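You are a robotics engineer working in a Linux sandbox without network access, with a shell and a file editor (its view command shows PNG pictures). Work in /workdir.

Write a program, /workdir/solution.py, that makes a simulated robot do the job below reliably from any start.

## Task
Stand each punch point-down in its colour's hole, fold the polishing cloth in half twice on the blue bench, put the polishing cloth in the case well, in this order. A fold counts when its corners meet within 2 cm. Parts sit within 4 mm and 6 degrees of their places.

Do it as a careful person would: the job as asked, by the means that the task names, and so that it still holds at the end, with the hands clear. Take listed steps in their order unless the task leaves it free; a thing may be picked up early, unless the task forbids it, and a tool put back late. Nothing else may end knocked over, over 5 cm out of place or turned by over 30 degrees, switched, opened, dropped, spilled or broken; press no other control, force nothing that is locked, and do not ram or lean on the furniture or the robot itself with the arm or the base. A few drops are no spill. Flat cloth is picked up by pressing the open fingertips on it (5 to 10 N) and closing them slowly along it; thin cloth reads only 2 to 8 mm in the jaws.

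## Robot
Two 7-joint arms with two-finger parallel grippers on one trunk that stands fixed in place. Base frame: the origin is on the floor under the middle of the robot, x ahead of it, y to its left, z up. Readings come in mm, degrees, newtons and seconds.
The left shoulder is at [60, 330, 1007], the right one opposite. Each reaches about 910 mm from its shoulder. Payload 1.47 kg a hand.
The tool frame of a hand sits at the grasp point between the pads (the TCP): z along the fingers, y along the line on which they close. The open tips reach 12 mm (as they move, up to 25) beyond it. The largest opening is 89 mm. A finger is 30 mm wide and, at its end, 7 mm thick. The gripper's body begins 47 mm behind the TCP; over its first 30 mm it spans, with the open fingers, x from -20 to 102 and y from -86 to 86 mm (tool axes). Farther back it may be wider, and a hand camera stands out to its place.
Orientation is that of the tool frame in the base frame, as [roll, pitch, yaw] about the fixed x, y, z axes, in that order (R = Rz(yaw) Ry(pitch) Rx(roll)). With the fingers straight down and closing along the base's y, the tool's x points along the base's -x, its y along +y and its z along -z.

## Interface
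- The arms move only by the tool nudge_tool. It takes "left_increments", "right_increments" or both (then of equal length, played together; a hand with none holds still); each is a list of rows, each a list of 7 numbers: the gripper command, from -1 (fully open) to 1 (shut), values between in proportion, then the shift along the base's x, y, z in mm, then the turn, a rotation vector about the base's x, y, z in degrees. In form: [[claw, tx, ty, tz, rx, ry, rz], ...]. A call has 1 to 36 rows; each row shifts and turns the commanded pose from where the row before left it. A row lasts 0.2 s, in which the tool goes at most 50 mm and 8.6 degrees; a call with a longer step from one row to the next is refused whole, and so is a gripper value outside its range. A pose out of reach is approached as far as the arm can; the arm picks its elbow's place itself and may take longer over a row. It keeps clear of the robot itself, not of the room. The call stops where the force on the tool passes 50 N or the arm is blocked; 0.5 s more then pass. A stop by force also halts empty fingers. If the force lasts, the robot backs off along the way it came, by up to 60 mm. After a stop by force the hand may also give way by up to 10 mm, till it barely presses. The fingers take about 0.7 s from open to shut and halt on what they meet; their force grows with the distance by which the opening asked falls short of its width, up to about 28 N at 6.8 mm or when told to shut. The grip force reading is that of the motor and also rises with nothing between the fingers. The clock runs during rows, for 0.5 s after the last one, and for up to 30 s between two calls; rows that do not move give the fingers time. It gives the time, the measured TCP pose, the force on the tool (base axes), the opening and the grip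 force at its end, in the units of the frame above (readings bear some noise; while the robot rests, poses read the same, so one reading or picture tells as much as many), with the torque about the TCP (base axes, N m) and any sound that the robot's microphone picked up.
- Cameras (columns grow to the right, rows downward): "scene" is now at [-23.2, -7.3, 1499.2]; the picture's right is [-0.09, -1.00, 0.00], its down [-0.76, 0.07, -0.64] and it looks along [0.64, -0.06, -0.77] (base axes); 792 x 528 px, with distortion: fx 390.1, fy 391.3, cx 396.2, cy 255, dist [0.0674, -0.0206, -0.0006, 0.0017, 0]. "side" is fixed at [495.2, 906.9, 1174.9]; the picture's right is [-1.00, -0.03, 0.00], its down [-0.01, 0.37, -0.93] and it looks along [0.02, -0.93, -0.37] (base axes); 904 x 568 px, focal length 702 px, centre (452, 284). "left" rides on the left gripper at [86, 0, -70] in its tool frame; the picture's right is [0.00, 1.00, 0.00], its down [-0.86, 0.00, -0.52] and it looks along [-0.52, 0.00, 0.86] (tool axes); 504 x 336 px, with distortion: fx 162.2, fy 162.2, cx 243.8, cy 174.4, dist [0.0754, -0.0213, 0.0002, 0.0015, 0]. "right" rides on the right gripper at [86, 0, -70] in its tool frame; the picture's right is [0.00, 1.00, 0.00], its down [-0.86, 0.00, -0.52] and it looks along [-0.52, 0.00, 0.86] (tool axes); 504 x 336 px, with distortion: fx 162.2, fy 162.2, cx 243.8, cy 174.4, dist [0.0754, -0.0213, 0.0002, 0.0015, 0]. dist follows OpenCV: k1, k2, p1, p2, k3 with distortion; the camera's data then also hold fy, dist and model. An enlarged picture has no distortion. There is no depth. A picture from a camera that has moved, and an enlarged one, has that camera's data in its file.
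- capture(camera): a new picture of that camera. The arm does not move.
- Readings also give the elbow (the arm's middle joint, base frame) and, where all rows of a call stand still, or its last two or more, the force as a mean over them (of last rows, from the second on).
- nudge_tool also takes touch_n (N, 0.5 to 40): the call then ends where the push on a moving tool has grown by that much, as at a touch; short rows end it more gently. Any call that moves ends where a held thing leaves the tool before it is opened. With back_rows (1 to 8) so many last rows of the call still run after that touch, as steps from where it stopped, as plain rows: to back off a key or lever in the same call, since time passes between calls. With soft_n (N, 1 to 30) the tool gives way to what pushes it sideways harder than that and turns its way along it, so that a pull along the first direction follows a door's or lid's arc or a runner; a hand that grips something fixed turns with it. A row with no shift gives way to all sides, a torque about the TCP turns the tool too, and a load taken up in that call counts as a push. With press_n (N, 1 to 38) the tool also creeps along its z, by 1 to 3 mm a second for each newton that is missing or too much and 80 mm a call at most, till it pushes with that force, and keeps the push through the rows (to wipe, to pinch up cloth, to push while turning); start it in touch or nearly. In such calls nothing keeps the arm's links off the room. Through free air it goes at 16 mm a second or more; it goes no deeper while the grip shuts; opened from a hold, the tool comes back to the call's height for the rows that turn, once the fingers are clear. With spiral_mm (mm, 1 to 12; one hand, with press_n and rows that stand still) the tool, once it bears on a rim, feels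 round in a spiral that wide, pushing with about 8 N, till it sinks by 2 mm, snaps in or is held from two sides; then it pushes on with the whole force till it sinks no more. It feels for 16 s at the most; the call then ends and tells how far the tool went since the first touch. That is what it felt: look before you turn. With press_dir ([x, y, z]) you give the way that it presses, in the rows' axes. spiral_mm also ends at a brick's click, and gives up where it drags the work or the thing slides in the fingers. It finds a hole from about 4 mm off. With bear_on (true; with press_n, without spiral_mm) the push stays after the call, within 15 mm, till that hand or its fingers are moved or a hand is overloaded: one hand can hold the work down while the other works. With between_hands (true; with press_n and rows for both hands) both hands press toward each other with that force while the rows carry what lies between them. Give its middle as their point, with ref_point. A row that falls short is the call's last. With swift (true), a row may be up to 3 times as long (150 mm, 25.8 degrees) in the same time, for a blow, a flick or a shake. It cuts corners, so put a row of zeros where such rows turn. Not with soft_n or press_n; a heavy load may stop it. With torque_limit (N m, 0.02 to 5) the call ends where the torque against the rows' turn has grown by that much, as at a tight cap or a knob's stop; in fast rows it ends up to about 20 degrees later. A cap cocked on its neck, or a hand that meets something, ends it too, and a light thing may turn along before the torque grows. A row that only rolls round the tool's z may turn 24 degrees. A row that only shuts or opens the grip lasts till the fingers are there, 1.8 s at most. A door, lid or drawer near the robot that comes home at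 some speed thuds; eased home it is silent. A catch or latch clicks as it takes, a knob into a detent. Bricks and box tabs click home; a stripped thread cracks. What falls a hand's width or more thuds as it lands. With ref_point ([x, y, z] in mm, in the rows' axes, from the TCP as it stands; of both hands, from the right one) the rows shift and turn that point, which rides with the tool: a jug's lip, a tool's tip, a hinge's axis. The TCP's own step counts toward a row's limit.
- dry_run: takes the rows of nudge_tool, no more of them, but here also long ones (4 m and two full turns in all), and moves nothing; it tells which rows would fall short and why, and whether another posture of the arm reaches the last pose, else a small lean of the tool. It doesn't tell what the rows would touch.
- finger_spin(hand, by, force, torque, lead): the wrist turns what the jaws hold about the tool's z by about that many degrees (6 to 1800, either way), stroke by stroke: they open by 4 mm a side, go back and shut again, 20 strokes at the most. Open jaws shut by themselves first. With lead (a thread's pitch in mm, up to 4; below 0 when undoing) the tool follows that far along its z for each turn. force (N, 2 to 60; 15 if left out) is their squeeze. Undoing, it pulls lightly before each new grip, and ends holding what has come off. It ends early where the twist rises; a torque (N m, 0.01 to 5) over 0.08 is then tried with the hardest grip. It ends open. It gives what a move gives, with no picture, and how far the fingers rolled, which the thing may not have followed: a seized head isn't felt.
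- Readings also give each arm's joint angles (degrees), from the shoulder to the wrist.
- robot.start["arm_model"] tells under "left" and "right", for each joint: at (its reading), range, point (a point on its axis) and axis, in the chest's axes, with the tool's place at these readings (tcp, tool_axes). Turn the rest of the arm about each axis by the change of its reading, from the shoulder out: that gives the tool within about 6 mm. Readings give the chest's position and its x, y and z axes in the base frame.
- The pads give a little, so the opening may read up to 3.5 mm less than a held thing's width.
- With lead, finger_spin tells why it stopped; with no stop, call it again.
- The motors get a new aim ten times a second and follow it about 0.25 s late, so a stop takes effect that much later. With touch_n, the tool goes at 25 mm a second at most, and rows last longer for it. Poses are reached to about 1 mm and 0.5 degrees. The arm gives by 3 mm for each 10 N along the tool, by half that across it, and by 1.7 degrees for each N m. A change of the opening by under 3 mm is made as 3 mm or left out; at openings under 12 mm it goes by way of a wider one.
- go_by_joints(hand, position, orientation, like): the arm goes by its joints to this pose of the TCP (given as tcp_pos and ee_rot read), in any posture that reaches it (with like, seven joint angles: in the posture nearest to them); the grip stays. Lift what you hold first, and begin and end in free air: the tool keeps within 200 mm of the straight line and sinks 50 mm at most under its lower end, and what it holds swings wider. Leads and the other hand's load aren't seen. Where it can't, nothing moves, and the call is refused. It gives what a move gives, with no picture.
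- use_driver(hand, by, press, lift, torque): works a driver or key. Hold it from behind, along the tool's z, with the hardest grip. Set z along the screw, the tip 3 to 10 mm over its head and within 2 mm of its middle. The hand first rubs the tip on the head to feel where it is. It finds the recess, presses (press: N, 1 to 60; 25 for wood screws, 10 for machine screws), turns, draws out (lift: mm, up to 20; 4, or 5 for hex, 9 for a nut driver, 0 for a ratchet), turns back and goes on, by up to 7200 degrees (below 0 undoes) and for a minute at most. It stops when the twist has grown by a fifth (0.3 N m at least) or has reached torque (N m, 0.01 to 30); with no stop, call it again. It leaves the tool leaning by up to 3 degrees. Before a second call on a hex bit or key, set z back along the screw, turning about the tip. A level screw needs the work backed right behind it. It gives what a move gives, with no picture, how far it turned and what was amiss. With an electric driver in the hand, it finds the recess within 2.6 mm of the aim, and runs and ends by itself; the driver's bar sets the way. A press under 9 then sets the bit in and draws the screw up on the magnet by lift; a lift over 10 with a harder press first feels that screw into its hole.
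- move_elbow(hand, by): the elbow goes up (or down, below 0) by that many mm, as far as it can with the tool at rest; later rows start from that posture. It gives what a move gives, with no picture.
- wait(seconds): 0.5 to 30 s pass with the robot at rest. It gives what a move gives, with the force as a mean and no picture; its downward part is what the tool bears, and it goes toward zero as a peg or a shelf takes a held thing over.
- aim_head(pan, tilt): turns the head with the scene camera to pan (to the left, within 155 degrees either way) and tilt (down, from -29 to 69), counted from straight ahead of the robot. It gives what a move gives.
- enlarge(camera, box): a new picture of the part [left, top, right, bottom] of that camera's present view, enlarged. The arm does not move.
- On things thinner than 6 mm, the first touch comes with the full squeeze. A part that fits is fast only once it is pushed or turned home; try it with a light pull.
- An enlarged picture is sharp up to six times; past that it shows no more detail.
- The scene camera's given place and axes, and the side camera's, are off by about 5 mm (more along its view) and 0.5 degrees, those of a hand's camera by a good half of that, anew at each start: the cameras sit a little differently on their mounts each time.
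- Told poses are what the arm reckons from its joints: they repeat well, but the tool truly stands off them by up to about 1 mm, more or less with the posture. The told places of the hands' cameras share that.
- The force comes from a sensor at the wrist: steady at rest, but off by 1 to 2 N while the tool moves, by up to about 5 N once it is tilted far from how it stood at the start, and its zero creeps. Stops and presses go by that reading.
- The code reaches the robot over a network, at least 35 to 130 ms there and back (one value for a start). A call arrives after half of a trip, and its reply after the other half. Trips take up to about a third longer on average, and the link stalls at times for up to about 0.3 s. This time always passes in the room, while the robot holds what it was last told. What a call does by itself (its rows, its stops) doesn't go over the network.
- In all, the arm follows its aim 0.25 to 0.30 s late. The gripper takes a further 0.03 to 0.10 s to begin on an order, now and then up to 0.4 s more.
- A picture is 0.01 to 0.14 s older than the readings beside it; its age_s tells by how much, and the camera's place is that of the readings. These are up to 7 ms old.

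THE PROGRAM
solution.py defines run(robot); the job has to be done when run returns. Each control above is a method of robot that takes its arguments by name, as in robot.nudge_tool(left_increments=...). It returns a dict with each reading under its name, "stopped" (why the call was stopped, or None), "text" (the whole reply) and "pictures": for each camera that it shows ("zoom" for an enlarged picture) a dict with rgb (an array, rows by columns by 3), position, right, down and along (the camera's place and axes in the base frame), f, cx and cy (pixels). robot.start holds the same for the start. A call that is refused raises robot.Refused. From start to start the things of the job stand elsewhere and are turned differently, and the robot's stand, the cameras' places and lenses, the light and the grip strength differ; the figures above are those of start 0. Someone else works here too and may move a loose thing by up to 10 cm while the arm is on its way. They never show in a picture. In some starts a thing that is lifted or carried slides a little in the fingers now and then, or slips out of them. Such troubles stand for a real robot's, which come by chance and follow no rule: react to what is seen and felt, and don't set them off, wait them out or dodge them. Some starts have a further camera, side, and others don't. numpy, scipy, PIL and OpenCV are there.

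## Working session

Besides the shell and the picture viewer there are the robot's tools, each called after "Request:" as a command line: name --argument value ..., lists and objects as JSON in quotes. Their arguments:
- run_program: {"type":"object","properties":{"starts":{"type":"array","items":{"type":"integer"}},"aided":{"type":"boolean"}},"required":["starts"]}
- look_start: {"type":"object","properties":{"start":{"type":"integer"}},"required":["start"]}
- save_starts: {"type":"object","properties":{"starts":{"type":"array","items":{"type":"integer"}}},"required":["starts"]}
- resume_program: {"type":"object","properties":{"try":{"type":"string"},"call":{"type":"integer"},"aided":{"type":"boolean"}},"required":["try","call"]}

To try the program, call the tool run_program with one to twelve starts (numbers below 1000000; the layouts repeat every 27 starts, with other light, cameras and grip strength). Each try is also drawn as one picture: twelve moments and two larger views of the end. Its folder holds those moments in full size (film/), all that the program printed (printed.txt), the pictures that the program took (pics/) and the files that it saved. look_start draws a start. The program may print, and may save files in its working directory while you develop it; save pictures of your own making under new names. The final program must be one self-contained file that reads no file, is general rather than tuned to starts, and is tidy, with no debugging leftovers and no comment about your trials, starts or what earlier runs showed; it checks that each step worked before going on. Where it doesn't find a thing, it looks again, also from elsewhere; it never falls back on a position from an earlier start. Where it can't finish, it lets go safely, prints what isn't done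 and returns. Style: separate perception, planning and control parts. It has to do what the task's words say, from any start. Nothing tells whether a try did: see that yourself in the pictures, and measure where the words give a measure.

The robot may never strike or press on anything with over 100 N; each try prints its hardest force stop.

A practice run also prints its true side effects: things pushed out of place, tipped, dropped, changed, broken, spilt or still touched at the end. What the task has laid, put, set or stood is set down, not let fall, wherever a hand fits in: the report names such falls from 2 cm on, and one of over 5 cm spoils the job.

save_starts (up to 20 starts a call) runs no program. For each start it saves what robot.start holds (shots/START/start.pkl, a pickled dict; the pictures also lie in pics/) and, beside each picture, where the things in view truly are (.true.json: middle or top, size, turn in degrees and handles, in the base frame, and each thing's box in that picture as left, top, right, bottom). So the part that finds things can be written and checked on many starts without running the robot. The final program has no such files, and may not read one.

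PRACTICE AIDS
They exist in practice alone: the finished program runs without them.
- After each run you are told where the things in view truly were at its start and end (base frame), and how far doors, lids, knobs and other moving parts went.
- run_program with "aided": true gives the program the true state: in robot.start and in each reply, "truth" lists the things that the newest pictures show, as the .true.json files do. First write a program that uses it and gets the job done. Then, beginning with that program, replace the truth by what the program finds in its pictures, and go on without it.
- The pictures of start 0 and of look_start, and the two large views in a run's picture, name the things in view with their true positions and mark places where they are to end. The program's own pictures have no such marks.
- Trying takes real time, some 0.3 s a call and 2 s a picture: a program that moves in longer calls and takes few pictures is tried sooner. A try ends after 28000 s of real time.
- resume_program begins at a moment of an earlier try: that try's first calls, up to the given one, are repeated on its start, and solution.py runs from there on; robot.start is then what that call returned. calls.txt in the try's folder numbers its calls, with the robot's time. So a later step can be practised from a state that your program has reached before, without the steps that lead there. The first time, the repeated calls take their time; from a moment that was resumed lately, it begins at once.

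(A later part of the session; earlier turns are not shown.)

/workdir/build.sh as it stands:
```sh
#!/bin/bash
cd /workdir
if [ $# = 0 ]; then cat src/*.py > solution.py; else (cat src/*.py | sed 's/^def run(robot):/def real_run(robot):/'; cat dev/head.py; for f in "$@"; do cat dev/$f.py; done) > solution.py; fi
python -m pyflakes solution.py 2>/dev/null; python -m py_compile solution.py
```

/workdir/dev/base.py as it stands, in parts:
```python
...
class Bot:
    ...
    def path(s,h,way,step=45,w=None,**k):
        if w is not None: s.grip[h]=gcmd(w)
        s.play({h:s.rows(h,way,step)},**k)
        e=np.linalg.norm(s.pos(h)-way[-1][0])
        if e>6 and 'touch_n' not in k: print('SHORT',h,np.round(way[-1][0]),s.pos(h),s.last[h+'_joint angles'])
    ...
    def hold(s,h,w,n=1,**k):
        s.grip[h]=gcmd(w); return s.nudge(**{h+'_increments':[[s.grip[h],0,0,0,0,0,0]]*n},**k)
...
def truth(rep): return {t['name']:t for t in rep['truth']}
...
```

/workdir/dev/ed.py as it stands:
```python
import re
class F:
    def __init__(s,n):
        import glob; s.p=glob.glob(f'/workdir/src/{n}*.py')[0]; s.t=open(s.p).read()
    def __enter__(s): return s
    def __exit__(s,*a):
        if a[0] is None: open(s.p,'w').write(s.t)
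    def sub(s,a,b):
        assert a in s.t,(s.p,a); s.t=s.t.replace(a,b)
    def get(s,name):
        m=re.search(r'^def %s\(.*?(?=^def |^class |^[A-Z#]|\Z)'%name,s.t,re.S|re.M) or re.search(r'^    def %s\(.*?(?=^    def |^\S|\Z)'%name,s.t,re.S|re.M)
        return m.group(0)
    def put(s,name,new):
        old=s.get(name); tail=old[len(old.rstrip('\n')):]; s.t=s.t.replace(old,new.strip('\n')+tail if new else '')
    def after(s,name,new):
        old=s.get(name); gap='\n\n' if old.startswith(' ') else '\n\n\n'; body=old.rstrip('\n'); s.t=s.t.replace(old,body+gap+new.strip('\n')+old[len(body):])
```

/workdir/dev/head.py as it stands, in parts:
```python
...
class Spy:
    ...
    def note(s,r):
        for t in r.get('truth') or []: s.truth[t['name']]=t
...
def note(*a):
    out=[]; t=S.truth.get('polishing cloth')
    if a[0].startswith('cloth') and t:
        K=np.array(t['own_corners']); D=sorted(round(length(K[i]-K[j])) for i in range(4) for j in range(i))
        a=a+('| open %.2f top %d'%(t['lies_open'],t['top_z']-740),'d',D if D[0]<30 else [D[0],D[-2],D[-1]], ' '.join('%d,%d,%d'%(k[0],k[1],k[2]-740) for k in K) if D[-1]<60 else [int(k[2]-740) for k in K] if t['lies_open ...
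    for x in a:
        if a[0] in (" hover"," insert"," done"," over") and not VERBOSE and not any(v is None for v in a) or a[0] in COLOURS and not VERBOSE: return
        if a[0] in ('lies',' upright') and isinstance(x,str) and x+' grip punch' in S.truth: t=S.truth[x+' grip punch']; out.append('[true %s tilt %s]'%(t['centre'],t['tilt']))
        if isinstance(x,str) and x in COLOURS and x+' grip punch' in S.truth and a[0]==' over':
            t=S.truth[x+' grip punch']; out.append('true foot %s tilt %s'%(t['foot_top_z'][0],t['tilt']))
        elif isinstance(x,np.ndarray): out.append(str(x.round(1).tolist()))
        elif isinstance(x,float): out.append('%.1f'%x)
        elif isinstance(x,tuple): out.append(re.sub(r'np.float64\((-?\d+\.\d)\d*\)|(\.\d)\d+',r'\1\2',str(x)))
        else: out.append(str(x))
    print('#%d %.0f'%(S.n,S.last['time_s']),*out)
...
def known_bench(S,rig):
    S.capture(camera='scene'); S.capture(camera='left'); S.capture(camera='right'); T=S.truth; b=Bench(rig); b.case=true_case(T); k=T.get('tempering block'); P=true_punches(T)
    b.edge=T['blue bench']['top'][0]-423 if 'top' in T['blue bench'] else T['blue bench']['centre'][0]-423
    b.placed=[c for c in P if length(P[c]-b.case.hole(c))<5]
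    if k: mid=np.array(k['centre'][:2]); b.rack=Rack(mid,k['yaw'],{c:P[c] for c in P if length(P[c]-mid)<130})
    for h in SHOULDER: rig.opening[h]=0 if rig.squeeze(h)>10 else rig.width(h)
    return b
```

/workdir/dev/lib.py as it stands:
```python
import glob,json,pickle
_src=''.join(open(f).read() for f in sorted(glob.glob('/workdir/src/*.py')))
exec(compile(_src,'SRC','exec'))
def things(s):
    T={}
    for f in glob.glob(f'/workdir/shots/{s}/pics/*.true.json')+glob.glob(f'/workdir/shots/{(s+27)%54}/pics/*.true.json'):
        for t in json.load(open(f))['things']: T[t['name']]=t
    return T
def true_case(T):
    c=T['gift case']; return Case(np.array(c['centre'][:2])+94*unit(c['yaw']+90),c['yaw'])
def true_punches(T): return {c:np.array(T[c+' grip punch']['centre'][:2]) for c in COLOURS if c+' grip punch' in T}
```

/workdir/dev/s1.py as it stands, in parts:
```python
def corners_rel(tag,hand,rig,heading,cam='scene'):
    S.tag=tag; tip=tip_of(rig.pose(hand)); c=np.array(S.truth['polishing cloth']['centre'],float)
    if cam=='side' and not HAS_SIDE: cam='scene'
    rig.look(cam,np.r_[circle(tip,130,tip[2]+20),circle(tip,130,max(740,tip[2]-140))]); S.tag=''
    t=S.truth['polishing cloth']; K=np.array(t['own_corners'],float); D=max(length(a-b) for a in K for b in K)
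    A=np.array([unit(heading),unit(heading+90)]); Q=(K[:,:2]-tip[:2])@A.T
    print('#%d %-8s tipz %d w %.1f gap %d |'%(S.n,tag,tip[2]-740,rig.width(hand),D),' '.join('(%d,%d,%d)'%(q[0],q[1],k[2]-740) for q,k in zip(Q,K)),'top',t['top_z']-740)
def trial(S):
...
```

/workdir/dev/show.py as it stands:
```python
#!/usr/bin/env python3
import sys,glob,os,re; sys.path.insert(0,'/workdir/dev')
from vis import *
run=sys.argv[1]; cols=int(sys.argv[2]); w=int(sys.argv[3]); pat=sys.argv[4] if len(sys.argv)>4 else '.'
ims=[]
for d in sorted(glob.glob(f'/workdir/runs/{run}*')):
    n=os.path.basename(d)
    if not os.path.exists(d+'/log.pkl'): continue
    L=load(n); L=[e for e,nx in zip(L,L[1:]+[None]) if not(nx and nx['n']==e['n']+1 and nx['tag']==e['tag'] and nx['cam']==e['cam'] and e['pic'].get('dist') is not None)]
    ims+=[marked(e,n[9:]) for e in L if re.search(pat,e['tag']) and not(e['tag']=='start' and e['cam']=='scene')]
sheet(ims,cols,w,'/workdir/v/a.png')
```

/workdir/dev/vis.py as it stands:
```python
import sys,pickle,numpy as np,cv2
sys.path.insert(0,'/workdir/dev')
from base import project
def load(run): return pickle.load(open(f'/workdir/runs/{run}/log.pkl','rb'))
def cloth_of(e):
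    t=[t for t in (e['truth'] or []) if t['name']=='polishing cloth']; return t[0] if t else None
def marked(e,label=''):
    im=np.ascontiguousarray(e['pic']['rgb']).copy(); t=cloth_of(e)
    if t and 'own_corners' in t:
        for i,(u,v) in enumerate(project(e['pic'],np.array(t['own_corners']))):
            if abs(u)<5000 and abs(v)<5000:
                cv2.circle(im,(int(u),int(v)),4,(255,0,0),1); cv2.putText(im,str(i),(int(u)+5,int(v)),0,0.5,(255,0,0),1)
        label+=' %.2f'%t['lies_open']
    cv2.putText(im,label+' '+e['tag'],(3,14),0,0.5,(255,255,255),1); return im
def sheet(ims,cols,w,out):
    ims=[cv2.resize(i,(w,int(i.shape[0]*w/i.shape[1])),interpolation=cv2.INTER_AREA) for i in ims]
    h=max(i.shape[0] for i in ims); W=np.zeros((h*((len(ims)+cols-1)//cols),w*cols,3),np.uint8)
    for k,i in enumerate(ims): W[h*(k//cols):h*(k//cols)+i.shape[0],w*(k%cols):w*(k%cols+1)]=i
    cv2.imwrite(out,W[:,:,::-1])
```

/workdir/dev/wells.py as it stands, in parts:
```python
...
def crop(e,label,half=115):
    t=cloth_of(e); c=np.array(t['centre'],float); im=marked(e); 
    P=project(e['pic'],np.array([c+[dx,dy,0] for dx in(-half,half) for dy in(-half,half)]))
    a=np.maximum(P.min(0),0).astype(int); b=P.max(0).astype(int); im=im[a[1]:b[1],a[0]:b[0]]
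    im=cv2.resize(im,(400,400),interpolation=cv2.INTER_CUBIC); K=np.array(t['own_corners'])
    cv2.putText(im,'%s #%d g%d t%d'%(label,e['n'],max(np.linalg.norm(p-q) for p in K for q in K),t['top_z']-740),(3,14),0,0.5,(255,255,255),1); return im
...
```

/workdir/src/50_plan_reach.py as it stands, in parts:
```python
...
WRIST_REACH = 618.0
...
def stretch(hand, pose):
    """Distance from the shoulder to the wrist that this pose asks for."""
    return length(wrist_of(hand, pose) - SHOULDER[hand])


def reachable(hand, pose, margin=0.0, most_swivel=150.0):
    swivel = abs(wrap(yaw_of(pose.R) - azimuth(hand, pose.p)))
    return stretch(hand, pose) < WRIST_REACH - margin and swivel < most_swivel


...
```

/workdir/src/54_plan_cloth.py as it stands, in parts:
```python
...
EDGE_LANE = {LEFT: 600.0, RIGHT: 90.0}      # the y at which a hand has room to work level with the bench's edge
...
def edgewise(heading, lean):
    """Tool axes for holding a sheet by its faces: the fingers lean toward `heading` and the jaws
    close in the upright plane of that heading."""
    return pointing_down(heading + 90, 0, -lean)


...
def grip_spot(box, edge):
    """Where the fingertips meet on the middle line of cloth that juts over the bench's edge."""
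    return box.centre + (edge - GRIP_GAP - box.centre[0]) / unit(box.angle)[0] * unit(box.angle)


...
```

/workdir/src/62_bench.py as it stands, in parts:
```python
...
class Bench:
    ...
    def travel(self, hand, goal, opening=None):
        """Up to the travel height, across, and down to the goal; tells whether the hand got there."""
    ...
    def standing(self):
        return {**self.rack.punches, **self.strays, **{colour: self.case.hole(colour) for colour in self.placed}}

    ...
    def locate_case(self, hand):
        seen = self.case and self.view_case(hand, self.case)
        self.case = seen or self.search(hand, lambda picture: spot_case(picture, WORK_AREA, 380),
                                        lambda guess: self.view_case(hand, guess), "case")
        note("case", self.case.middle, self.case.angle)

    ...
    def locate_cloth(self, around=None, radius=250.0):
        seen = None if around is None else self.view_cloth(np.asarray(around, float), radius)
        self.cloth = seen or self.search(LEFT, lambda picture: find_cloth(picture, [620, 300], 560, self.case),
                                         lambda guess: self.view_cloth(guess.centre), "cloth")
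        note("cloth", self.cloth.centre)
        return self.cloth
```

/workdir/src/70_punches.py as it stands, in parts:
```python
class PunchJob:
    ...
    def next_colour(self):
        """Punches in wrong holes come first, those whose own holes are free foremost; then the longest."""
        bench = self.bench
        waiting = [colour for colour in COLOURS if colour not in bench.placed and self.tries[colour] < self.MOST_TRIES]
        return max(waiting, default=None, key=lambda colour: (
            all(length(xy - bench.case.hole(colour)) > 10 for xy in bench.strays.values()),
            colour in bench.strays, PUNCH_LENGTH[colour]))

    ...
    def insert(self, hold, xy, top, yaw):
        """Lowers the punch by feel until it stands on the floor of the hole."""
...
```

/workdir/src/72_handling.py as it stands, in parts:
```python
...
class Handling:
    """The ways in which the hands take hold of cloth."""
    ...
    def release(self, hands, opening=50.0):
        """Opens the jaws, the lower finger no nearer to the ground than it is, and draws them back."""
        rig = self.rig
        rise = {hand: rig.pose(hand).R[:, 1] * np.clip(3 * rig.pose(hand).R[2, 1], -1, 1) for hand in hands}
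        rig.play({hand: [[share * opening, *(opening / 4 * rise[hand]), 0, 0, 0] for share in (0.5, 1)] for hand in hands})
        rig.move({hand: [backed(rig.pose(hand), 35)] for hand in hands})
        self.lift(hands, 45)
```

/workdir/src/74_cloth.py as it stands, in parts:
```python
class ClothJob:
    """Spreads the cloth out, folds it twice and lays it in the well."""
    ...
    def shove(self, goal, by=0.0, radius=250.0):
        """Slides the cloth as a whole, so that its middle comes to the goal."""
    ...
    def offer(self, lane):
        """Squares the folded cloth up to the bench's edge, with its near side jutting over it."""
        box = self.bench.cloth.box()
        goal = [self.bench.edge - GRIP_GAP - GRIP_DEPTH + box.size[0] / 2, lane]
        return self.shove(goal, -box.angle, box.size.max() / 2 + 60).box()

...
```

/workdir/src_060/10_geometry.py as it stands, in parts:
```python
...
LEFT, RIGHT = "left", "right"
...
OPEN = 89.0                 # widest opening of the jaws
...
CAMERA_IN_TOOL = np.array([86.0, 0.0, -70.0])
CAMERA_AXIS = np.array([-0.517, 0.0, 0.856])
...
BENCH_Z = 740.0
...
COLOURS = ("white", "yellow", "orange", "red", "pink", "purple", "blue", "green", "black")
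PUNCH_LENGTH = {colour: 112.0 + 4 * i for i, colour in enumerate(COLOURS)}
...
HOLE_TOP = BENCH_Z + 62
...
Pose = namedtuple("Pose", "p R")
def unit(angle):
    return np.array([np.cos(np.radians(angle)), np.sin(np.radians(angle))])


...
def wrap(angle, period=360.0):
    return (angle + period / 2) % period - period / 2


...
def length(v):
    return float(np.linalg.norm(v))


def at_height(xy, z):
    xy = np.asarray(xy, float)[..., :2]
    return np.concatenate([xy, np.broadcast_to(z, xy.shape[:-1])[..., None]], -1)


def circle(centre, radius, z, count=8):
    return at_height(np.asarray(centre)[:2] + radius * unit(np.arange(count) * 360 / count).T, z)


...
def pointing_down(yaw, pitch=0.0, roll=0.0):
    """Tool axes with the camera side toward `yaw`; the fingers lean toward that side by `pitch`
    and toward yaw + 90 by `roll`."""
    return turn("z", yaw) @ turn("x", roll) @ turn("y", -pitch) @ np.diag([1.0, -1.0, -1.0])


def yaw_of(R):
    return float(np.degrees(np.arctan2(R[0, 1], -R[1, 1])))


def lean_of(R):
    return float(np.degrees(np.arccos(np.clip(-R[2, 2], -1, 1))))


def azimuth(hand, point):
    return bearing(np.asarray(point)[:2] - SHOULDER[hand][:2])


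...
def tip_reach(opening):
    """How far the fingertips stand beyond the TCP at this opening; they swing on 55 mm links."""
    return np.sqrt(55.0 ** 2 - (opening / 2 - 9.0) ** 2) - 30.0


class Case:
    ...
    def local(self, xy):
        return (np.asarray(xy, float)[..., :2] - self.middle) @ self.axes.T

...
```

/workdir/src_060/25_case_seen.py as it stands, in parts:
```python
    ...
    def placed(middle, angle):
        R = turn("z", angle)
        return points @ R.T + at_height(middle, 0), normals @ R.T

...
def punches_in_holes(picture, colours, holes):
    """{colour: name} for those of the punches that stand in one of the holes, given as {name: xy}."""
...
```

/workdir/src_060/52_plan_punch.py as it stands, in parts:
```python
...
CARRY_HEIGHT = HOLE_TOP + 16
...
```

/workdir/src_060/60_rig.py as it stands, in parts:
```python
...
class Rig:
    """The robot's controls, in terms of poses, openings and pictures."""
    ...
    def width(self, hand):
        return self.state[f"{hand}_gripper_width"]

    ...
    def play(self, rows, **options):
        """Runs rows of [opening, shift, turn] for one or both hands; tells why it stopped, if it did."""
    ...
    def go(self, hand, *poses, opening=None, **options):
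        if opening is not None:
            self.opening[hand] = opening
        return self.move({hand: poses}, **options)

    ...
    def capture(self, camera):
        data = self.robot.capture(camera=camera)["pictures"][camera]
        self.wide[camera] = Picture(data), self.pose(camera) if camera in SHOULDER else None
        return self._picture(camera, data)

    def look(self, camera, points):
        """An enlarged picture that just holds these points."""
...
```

View /workdir/v/a.png

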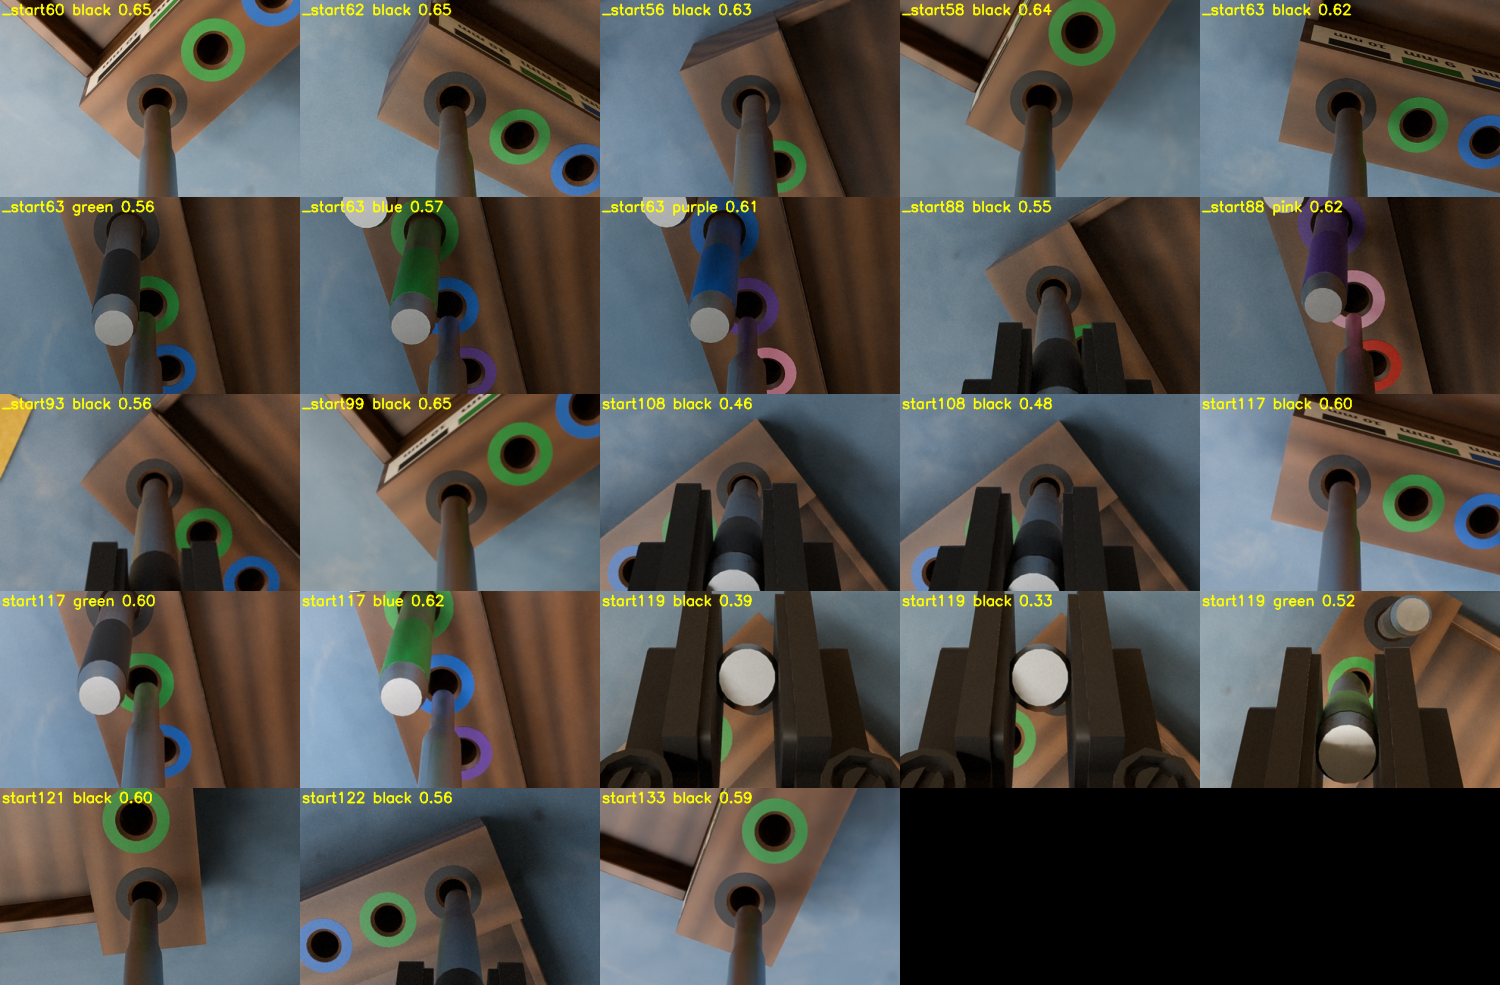

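```bash
cd /workdir; cp -r src src_065; python - <<'E'
import sys; sys.path.insert(0,'/workdir/dev')
from ed import F
with F('25') as f:
    f.sub("if contrast.max() > 0.5 else None","if contrast.max() > 0.45 else None")
with F('52') as f:
    f.after('carry_route','''
def spot_for_look(hold, hole, yaw, standing):
    """Where the punch is to hang while the camera looks at its hole. A steeply leaning hand would hide
    the ring, so it draws back if no other punch is in the way."""
    line = np.linspace(hole, hole - 50 * unit(yaw), 10)
    free = all(np.linalg.norm(line - xy, axis=1).min() > 27 for xy in standing)
    return line[-1] if hold.pitch > 27 and free else hole


def side_views(case):
    """Poses of the right hand whose camera sees the case's row of holes from a side, clear of the fingers."""
    poses = []
    for side, (yaw, pitch) in product((-90, 90), ((0, -10), (180, 45))):
        R = pointing_down(case.angle + side + yaw, pitch)
        camera = at_height(case.middle + 150 * unit(case.angle + side), HOLE_TOP + 285)
        poses.append(Pose(camera - R @ CAMERA_IN_TOOL, R))
    return sorted((pose for pose in poses if reachable(RIGHT, pose, 5)),
                  key=lambda pose: abs(wrap(yaw_of(pose.R) - azimuth(RIGHT, pose.p))))
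''')
with F('62') as f:
    f.put('check_holes','''
    def check_holes(self, colour):
        """Finds out whether that punch stands in one of the holes that were free."""
        self.locate_case(RIGHT)
        holes = {hole: self.case.hole(hole) for hole in COLOURS}
        taken = [xy for other, xy in self.standing().items() if other != colour]
        free = {hole: xy for hole, xy in holes.items() if all(length(xy - other) > 15 for other in taken)}
        self.strays.pop(colour, None)
        for pose in side_views(self.case)[:2]:
            if self.travel(RIGHT, pose, OPEN):
                picture = self.rig.look(RIGHT, circle(self.case.middle, 170, HOLE_TOP + 35))
                hole = punches_in_holes(picture, [colour], free).get(colour)
                note("holes", colour, hole)
                if hole == colour:
                    return self.placed.append(colour)
                if hole is not None:
                    return self.strays.update({colour: holes[hole]})
''')
with F('70') as f:
    f.sub('''            if self.next_colour() is None:
                bench.check_holes(COLOURS)
''','')
    f.sub("bench.check_holes([colour])","bench.check_holes(colour)")
    f.sub('''            picture = rig.look(RIGHT, circle(near, 32, HOLE_TOP))
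''','''            spot = spot_for_look(hold, near, yaw, bench.standing().values())
            if length(spot - near) > 1:
                rig.go(RIGHT, hold.pose(spot, CARRY_HEIGHT + PUNCH_LENGTH[colour], yaw), step=35)
            picture = rig.look(RIGHT, circle(near, 32, HOLE_TOP))
''')
E
grep -n "strays\|check_holes" src/*.py; cat src/68_rescue.py; python - <<'E'
import sys; sys.path.insert(0,'/workdir/dev')
from lib import *
for n in range(27):
    c=true_case(things(n)); print(n,[(round(wrap(yaw_of(p.R)-azimuth(RIGHT,p.p))),round(lean_of(p.R)),round(stretch(RIGHT,p))) for p in side_views(c)])
E
```

```text
src/62_bench.py:16:        self.strays = {}        # those that have dropped into a wrong hole, and where
src/62_bench.py:45:        return {**self.rack.punches, **self.strays, **{colour: self.case.hole(colour) for colour in self.placed}}
src/62_bench.py:142:    def check_holes(self, colour):
src/62_bench.py:148:        self.strays.pop(colour, None)
src/62_bench.py:157:                    return self.strays.update({colour: holes[hole]})
src/70_punches.py:34:            all(length(xy - bench.case.hole(colour)) > 10 for xy in bench.strays.values()),
src/70_punches.py:35:            colour in bench.strays, PUNCH_LENGTH[colour]))
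src/70_punches.py:44:            bench.check_holes(colour)
src/70_punches.py:65:        row = Rack(bench.case.middle, bench.case.angle, bench.strays) if colour in bench.strays else bench.rack
src/70_punches.py:101:        for row in (self.bench.rack.punches, self.bench.strays):


class Rescue:
    """Picks up a punch that has fallen and stands it in the rack again."""

    def __init__(self, rig, bench):
        self.rig, self.bench = rig, bench

    def do(self, colour, near):
        rig, bench = self.rig, self.bench
        for _ in range(8):
            punch = bench.locate_fallen(colour, near)
            flat = laid_flat(colour, punch, bench.case, bench.rack)
            note("lies", colour, punch.head, punch.axis * 10, flat is not None)
            plan = flat and self.plan_stand(colour, flat)
            if not plan:
                near = self.fetch(colour, flat or punch)
            elif self.stand(colour, flat, *plan):
                return
            else:
                near = tip_of(rig.pose(RIGHT))
        raise Failed(f"the {colour} punch has fallen and could not be stood up")

    def grips(self, hand, colour, punch, shapes):
        bench = self.bench
        return side_grips(hand, colour, punch, bench.case, bench.rack, bench.standing(), shapes)

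    def plan_stand(self, colour, punch):
        """(grip, hole, yaw, height) for taking it by the head and turning it upright, if the arm can."""
        bench = self.bench
        for grip in self.grips(RIGHT, colour, punch, HEAD_GRIP_SHAPES)[:3]:
            hold = hold_of(grip, punch)
            for hole, yaw, top in rack_stands(hold, colour, bench.case, bench.rack, bench.standing())[:12]:
                if self.rig.can_go(RIGHT, aloft(RIGHT, grip), grip, aloft(RIGHT, grip),
                                   hold.pose(hole, SWING_HEIGHT, yaw), hold.pose(hole, top, yaw)):
                    note(" stand", hold, hole, yaw, top - head_height(colour))
                    return grip, hole, yaw, top
        return None

    def lower(self, hand, pose, opening):
        """Brings the fingers down to the pose by feel; tells whether they got there."""
        rig = self.rig
        self.bench.give_way(hand)
        if self.bench.travel(hand, backed(pose, 50), opening):
            rig.go(hand, backed(pose, -1), touch_n=5)
        note(" lower", rig.pose(hand).p - pose.p, rig.force(hand))
        return rig.arrived(hand, pose, 4)

    def take(self, hand, grip, punch):
        """Comes down round the punch, shuts the jaws and lifts; returns the hold, or None."""
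        rig = self.rig
        if self.lower(hand, grip, SIDE_OPENING):
            rig.jaws([hand], 0)
        hold = hold_of(rig.pose(hand), punch)
        rig.go(hand, backed(rig.pose(hand), 30), aloft(hand, grip), step=25)
        note(" took", rig.width(hand))
        return hold if rig.holds_punch(hand) else None

    def rake(self, hand, pose, out):
        """Draws the punch away from a wall."""
        rig = self.rig
        self.lower(hand, pose, RAKE_OPENING)
        if rig.arrived(hand, pose, 8):
            rig.jaws([hand], 0)
            note(" rake", rig.width(hand))
            rig.go(hand, Pose(rig.pose(hand).p + out, pose.R), touch_n=10)
            rig.jaws([hand], RAKE_OPENING, RAKE_OPENING)
        rig.go(hand, backed(rig.pose(hand), 50))

    def lay_down(self, hand, hold):
        """Lays the held punch flat in the open; returns where."""
        rig, bench = self.rig, self.bench
        pose = plan_lay_down(hand, hold, bench.case, bench.rack, bench.standing(), bench.edge)
        if pose is None:
            raise Failed("there is no room to lay a fallen punch down")
        bench.travel(hand, Pose(pose.p + [0, 0, 20], pose.R))
        if rig.holds_punch(hand):
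            rig.go(hand, pose, touch_n=4)
            rig.jaws([hand], 16, 16, 30)
        where = tip_of(rig.pose(hand))
        rig.go(hand, rig.raised(hand, 40))
        return where

    def fetch(self, colour, punch):
        """Moves the punch to where it is easier to get at; returns about where it then lies."""
        rig, bench = self.rig, self.bench
        for hand in (RIGHT, LEFT):
            for grip in self.grips(hand, colour, punch, any_grip_shapes(colour))[:1]:
                hold = self.take(hand, grip, punch)
                note(" fetch", hand, hold)
                return tip_of(grip) if hold is None else self.lay_down(hand, hold)
        for hand in (RIGHT, LEFT):
            pose, out = plan_rake(hand, colour, punch, bench.case, bench.rack, bench.standing())
            if pose is not None:
                self.rake(hand, pose, out)
                return tip_of(rig.pose(hand))
        raise Failed(f"the {colour} punch has fallen where no hand can get at it")

    def stand(self, colour, punch, grip, hole, yaw, top):
        """Turns the punch upright and feels for the hole with its point; tells whether it went in."""
        rig = self.rig
        hold = self.take(RIGHT, grip, punch)
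        if hold is None:
            return False
        level = HOLE_TOP + PUNCH_LENGTH[colour]
        rig.go(RIGHT, hold.pose(hole, SWING_HEIGHT, yaw), hold.pose(hole, level + 12, yaw), step=30)
        note(" upright", colour)
        for off in (0, 3, -3, 6, -6, 9, -9, 12, -12):
            if not rig.holds_punch(RIGHT):
                return False
            xy = hole + off * unit(yaw)
            rig.go(RIGHT, hold.pose(xy, level + 8, yaw))
            rig.go(RIGHT, hold.pose(xy, top, yaw), touch_n=5)
            short = rig.pose(RIGHT).p[2] - hold.pose(xy, top, yaw).p[2]
            note(" tap", off, level - top - short, rig.force(RIGHT))
            if level - top - short > 15:
                rig.jaws([RIGHT], SIDE_OPENING, SIDE_OPENING)
                rig.go(RIGHT, backed(rig.pose(RIGHT), 40), backed(rig.raised(RIGHT, 80), 40))
                return True
            rig.go(RIGHT, hold.pose(xy, level + 8, yaw))
        rig.go(RIGHT, hold.pose(hole, SWING_HEIGHT, yaw))
        self.lay_down(RIGHT, hold)
        return False
0 [(36, 45, 414)]
1 []
2 [(-81, 45, 502), (110, 10, 562)]
3 [(-58, 45, 347), (132, 10, 497)]
4 [(79, 45, 547), (-111, 10, 612)]
5 [(-41, 45, 448)]
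6 [(64, 45, 498)]
7 [(-72, 45, 512), (118, 10, 607)]
8 [(-31, 45, 263)]
9 [(-10, 45, 231)]
10 []
11 [(51, 45, 489)]
12 [(-51, 45, 412), (137, 10, 584)]
13 []
14 [(22, 45, 349)]
15 [(73, 45, 431), (-118, 10, 523)]
16 []
17 [(-82, 45, 574)]
18 [(57, 45, 414), (-132, 10, 568)]
19 [(64, 45, 514)]
20 [(73, 45, 556)]
21 [(25, 45, 210)]
22 [(56, 10, 607), (77, 45, 442), (-115, 10, 519)]
23 [(-89, 45, 568), (101, 10, 593)]
24 [(50, 45, 398), (-138, 10, 576)]
25 [(84, 45, 557), (-106, 10, 603)]
26 [(-67, 45, 517)]
```

```bash
cd /workdir; python - <<'E'
import sys; sys.path.insert(0,'/workdir/dev')
from ed import F
with F('50') as f:
    f.put('viewpoint','''
def drawn_in(hand, pose):
    """The pose, moved toward the arm if it is out of reach."""
    inward = -at_height(unit(azimuth(hand, pose.p)), 0)
    for _ in range(40):
        if stretch(hand, pose) < WRIST_REACH - 10:
            break
        pose = Pose(pose.p + 10 * inward, pose.R)
    return pose


def viewpoint(hand, target, distance, yaw, pitch):
    """A pose whose camera looks at the target from that distance, as nearly as the reach allows."""
    R = pointing_down(yaw, pitch)
    return drawn_in(hand, Pose(np.asarray(target, float) - R @ (distance * CAMERA_AXIS + CAMERA_IN_TOOL), R))
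''')
with F('52') as f:
    f.put('side_views','''
def side_views(case):
    """Poses of the right hand whose camera sees the case's row of holes from a side, clear of the fingers."""
    poses = []
    for side, (yaw, pitch) in product((-90, 90), ((0, -10), (180, 45))):
        R = pointing_down(case.angle + side + yaw, pitch)
        camera = at_height(case.middle + 150 * unit(case.angle + side), HOLE_TOP + 285)
        pose = drawn_in(RIGHT, Pose(camera - R @ CAMERA_IN_TOOL, R))
        along, across = np.abs(case.local(pose.p + R @ CAMERA_IN_TOOL))
        if along < 130 and across > 110 and reachable(RIGHT, pose):
            poses.append((along + abs(wrap(yaw_of(R) - azimuth(RIGHT, pose.p))), pose))
    return [pose for _, pose in sorted(poses, key=lambda choice: choice[0])]
''')
E
python - <<'E'
import sys; sys.path.insert(0,'/workdir/dev')
from lib import *
for n in range(27):
    c=true_case(things(n)); print(n,[(round(wrap(yaw_of(p.R)-azimuth(RIGHT,p.p))),round(lean_of(p.R)),round(stretch(RIGHT,p)),c.local(p.p+p.R@CAMERA_IN_TOOL).round()) for p in side_views(c)])
E
```

```text
0 [(36, 45, 414, array([  -0., -150.])), (-149, 10, 602, array([ -15., -176.]))]
1 [(91, 45, 601, array([ 20., 150.])), (-98, 10, 607, array([ 30., 154.])), (73, 10, 604, array([  76., -126.]))]
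2 [(-81, 45, 502, array([ -0., 150.])), (-61, 10, 601, array([ -35., -131.])), (110, 10, 562, array([ -0., 150.]))]
3 [(-58, 45, 347, array([  0., 150.])), (-40, 10, 600, array([ -19., -127.])), (132, 10, 497, array([  0., 150.]))]
4 [(79, 45, 547, array([  0., 150.])), (-111, 10, 603, array([  9., 154.]))]
5 [(-41, 45, 448, array([   0., -150.])), (145, 10, 604, array([  29., -191.]))]
6 [(64, 45, 498, array([ -0., 150.])), (-124, 10, 603, array([ 17., 161.]))]
7 [(-72, 45, 512, array([  0., 150.])), (118, 10, 607, array([  0., 150.]))]
8 [(-31, 45, 263, array([  0., 150.]))]
9 [(-10, 45, 231, array([  0., 150.]))]
10 [(93, 10, 608, array([-70., 153.])), (-96, 45, 605, array([-80., 141.])), (-79, 10, 603, array([ -98., -131.]))]
11 [(51, 45, 489, array([  -0., -150.])), (-136, 10, 606, array([ -42., -193.]))]
12 [(-51, 45, 412, array([  0., 150.])), (137, 10, 584, array([  0., 150.]))]
13 [(92, 10, 605, array([  20., -151.])), (-79, 10, 608, array([ 39., 142.])), (-98, 45, 608, array([  30., -146.])), (110, 45, 604, array([103., 112.]))]
14 [(22, 45, 349, array([  -0., -150.]))]
15 [(53, 10, 602, array([  16., -138.])), (73, 45, 431, array([  0., 150.])), (-118, 10, 523, array([  0., 150.]))]
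16 [(-91, 10, 607, array([ 60., 151.])), (81, 10, 605, array([  79., -137.])), (98, 45, 603, array([ 79., 138.]))]
17 [(-82, 45, 574, array([  0., 150.])), (107, 10, 607, array([-19., 156.]))]
18 [(57, 45, 414, array([  0., 150.])), (-132, 10, 568, array([  0., 150.]))]
19 [(64, 45, 514, array([  -0., -150.])), (-124, 10, 601, array([ -33., -172.]))]
20 [(73, 45, 556, array([ -0., 150.])), (-115, 10, 608, array([ 36., 167.]))]
21 [(16, 10, 603, array([   8., -121.])), (25, 45, 210, array([  0., 150.]))]
22 [(56, 10, 607, array([  -0., -150.])), (77, 45, 442, array([ -0., 150.])), (-115, 10, 519, array([ -0., 150.]))]
23 [(-89, 45, 568, array([  0., 150.])), (101, 10, 593, array([  0., 150.])), (-69, 10, 608, array([ -37., -136.]))]
24 [(50, 45, 398, array([  -0., -150.])), (-138, 10, 576, array([  -0., -150.]))]
25 [(84, 45, 557, array([  0., 150.])), (-106, 10, 603, array([ -0., 150.])), (65, 10, 605, array([  63., -120.]))]
26 [(-67, 45, 517, array([   0., -150.])), (121, 10, 602, array([  26., -166.]))]
```

```bash
cd /workdir; cat > dev/sc.py <<'E'

VAR={'old':(48,((80,50,90),(80,50,-24),(80,2,-24),(80,2,-10),(62,2,0),(44,2,1),(26,2,1),(16,2,1),(8,2,1))),
     'new':(70,((70,50,90),(70,50,-32),(70,0,-32),(70,6,-16),(70,7,-4),(60,4,3),(44,1,5),(26,1,5),(16,1,5),(8,1,5)))}
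def var_way(v,grip,heading):
    lean,st=VAR[v]; R=edgewise(heading,lean); upward=R[:,1]*np.sign(R[2,1])
    return [(o,Pose(at_height(grip-back*unit(heading),BENCH_Z+h)+o/2*upward-tip_reach(o)*R[:,2],R)) for o,back,h in st]
def shot(rig,tag,grip,edge,cam):
    S.tag=tag; rig.look(cam,np.r_[circle(grip,40,760),circle(grip,40,715)]); S.tag=''
    t=S.truth['polishing cloth']; K=np.array(t['own_corners'],float); D=max(length(a-b) for a in K for b in K)
    print('#%d %-8s w %.1f gap %d |'%(S.n,tag,rig.width(LEFT),D),' '.join('(%d,%d,%d)'%(k[0]-edge,k[1]-grip[1],k[2]-740) for k in K),'top',t['top_z']-740)
def trial(S):
    rig=Rig(S); bench=b=known_bench(S,rig); hands=Handling(rig); job=ClothJob(rig,b); job.folds=2
    try: rig.capture('side'); cam='side'
    except S.Refused: cam='scene'
    b.locate_cloth(S.truth['polishing cloth']['centre'][:2],130)
    for v in ('new','old','new','old'):
        square=job.offer(EDGE_LANE[LEFT]); grip=grip_spot(square,b.edge)
        way=var_way(v,grip,square.angle); b.travel(LEFT,way[0][1])
        rig.go(LEFT,*[p for _,p in way[:3]],opening=way[0][0],step=35); shot(rig,v+' under',grip,b.edge,cam)
        for i,(o,p) in enumerate(way[3:-3]):
            rig.go(LEFT,p,opening=o)
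            if i in (0,1,3): shot(rig,v+' %d'%i,grip,b.edge,cam)
        poses=[rig.pose(LEFT)]+[p for _,p in way[-3:]]
        rows=[[o,*(to.p-at.p),0,0,0] for (o,_),at,to in zip(way[-3:],poses,poses[1:])]
        rig.play({LEFT:rows[:-1]+[[0,*rows[-1][1:]],[0,*rig.STILL]]}); shot(rig,v+' shut',grip,b.edge,cam)
        hands.release([LEFT],60)
        b.locate_cloth(square.centre,130)
        job.shove([b.edge+110,600],0,130)
E
./build.sh sc
```

```text
(no output)
```

Request:
resume_program --try "057_start93" --call 253 --aided true

```text
start 93: the program ran to its end; ended at 590 s after 119 calls; force stops 0; side effects: none; picture: runs/066_start93/film.png
truly, at the start (base frame, mm): gift case middle [699.0, 48.0, 771.0], turned 85.0 degrees; white grip punch middle [587.0, -244.0, 802.0], turned -100.0 degrees; yellow grip punch middle [465.0, -223.0, 804.0], turned -100.0 degrees; orange grip punch middle [648.0, -255.0, 806.0], turned -100.0 degrees; red grip punch middle [526.0, -234.0, 808.0], turned -100.0 degrees; pink grip punch middle [679.0, -261.0, 810.0], turned -100.0 degrees; purple grip punch middle [434.0, -217.0, 812.0], turned -100.0 degrees; blue grip punch middle [556.0, -239.0, 814.0], turned -100.0 degrees; green grip punch middle [618.0, -250.0, 816.0], turned -100.0 degrees; black grip punch middle [495.0, -228.0, 818.0], turned -100.0 degrees; polishing cloth middle [531.0, 357.0, 756.0], its own corners [[546.0, 413.0, 743.0], [599.0, 345.0, 773.0], [601.0, 250.0, 741.0], [418.0, 369.0, 741.0]], 37% lying open; blue bench top [805.0, 150.0, 740.0], turned -90.0 degrees; case well top [718.0, 46.0, 746.0], turned 85.0 degrees
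truly, at the end (base frame, mm): gift case middle [699.0, 48.0, 771.0], turned 85.0 degrees; white grip punch middle [594.0, -67.0, 802.0], turned -47.0 degrees; yellow grip punch middle [597.0, -36.0, 804.0], turned -46.0 degrees; orange grip punch middle [600.0, -5.0, 806.0], turned -47.0 degrees; red grip punch middle [603.0, 26.0, 808.0], turned -45.0 degrees; pink grip punch middle [606.0, 57.0, 810.0], turned -38.0 degrees; purple grip punch middle [608.0, 87.0, 812.0], turned -47.0 degrees; blue grip punch middle [611.0, 119.0, 814.0], turned -28.0 degrees; green grip punch middle [614.0, 149.0, 816.0], turned -38.0 degrees; black grip punch middle [617.0, 180.0, 818.0], turned -50.0 degrees; polishing cloth middle [491.0, 600.0, 744.0], its own corners [[567.0, 665.0, 742.0], [570.0, 664.0, 741.0], [534.0, 680.0, 747.0], [565.0, 662.0, 753.0]], 29% lying open; blue bench top [805.0, 150.0, 740.0], turned -90.0 degrees; case well top [718.0, 46.0, 746.0], turned 85.0 degrees
 (113,69,9) (122,69,11) top 21.0
#25 new shut w 6.0 gap 15 | (122,71,2) (125,69,1) (112,69,9) (121,69,11) top 17.0
#30 468 cloth [431.8, 598.9] | open 0.27 top 12 d [4, 9, 9, 11, 12, 15] 504,670,2 507,668,1 494,668,9 503,668,11 
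#36 477 cloth [491.8, 600.8] | open 0.28 top 17 d [4, 9, 9, 11, 12, 15] 564,671,2 568,670,1 555,669,9 564,670,11 
#42 486 cloth [432.5, 598.5] | open 0.27 top 12 d [5, 9, 9, 11, 12, 16] 504,669,2 508,667,1 494,667,9 503,667,11 
#45 old under w 79.6 gap 16 | (122,70,2) (126,68,1) (112,68,9) (121,68,11) top 12.0
#47 old 0    w 79.6 gap 15 | (122,70,2) (126,68,1) (113,68,9) (122,68,11) top 17.0
#49 old 1    w 61.6 gap 15 | (122,70,2) (126,68,1) (113,68,9) (122,68,11) top 23.0
#52 old shut w 11.6 gap 26 | (121,70,2) (125,68,1) (100,76,7) (120,68,13) top 27.0
#57 504 cloth [431.7, 599.8] | open 0.27 top 24 d [5, 11, 13, 22, 22, 27] 503,669,2 507,667,1 482,675,7 502,667,13 
#63 514 cloth [489.3, 601.7] | open 0.27 top 24 d [4, 11, 13, 22, 22, 27] 563,670,2 567,669,1 542,676,7 562,668,13 
#69 522 cloth [434.8, 598.2] | open 0.28 top 24 d [5, 11, 13, 21, 21, 26] 507,667,2 511,665,1 487,672,7 506,664,13 
#72 new under w 70.0 gap 25 | (125,68,2) (129,66,1) (105,73,7) (124,65,13) top 24.0
#74 new 0    w 70.0 gap 25 | (125,68,2) (129,66,1) (105,73,7) (124,65,13) top 24.0
#76 new 1    w 70.0 gap 26 | (126,67,2) (130,66,1) (105,73,7) (124,65,13) top 24.0
#79 new 3    w 44.0 gap 26 | (126,67,2) (130,66,1) (105,73,7) (124,65,13) top 24.0
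#81 new shut w 12.0 gap 26 | (126,68,2) (130,66,1) (106,74,7) (125,65,13) top 24.0
#86 543 cloth [434.7, 598.0] | open 0.27 top 24 d [4, 11, 13, 21, 22, 26] 508,667,2 511,665,1 487,673,7 506,665,13 
#92 552 cloth [490.2, 603.0] | open 0.27 top 24 d [4, 11, 13, 21, 22, 27] 564,671,2 568,670,1 543,677,7 562,669,13 
#98 561 cloth [435.0, 599.6] | open 0.26 top 24 d [4, 12, 13, 22, 22, 26] 508,668,2 511,666,1 487,674,7 506,665,13 
#101 old under w 80.0 gap 26 | (126,67,2) (129,65,1) (105,73,7) (124,64,13) top 24.0
#103 old 0    w 80.0 gap 26 | (126,67,2) (129,65,1) (105,73,7) (124,64,13) top 24.0
#105 old 1    w 62.0 gap 26 | (126,67,2) (130,65,1) (105,73,7) (124,64,13) top 25.0
#108 old shut w 4.4 gap 38 | (123,64,2) (126,63,1) (91,77,7) (121,62,13) top 34.0
#113 581 cloth [429.7, 600.3] | open 0.28 top 24 d [4, 11, 13, 36, 36, 41] 505,665,2 509,664,1 472,680,6 503,663,13 
#119 590 cloth [489.0, 600.9] | open 0.29 top 24 d [3, 12, 13, 36, 37, 40] 567,665,2 570,664,1 534,680,7 565,662,13 
sim 589.7 real 353 calls 119
```

```bash
cd /workdir; head -14 runs/066_start93/printed.txt; python dev/show.py 066 5 380 'new|old'
```

```text
#7 439 cloth [580.8, 600.9] | open 0.27 top 17 d [4, 9, 9, 11, 12, 16] 652,672,2 656,671,1 642,670,9 651,671,11 
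#13 449 cloth [432.3, 598.9] | open 0.27 top 12 d [5, 9, 9, 11, 12, 16] 504,670,2 508,668,1 494,668,9 503,668,11 
#16 new under w 70.0 gap 16 | (122,71,2) (126,69,1) (112,69,9) (121,69,11) top 12.0
#18 new 0    w 70.0 gap 16 | (122,71,2) (126,69,1) (112,69,9) (121,69,11) top 12.0
#20 new 1    w 70.0 gap 15 | (122,71,2) (126,69,1) (113,69,9) (121,69,11) top 14.0
#23 new 3    w 44.0 gap 15 | (122,71,2) (126,69,1) (113,69,9) (122,69,11) top 21.0
#25 new shut w 6.0 gap 15 | (122,71,2) (125,69,1) (112,69,9) (121,69,11) top 17.0
#30 468 cloth [431.8, 598.9] | open 0.27 top 12 d [4, 9, 9, 11, 12, 15] 504,670,2 507,668,1 494,668,9 503,668,11 
#36 477 cloth [491.8, 600.8] | open 0.28 top 17 d [4, 9, 9, 11, 12, 15] 564,671,2 568,670,1 555,669,9 564,670,11 
#42 486 cloth [432.5, 598.5] | open 0.27 top 12 d [5, 9, 9, 11, 12, 16] 504,669,2 508,667,1 494,667,9 503,667,11 
#45 old under w 79.6 gap 16 | (122,70,2) (126,68,1) (112,68,9) (121,68,11) top 12.0
#47 old 0    w 79.6 gap 15 | (122,70,2) (126,68,1) (113,68,9) (122,68,11) top 17.0
#49 old 1    w 61.6 gap 15 | (122,70,2) (126,68,1) (113,68,9) (122,68,11) top 23.0
#52 old shut w 11.6 gap 26 | (121,70,2) (125,68,1) (100,76,7) (120,68,13) top 27.0
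```

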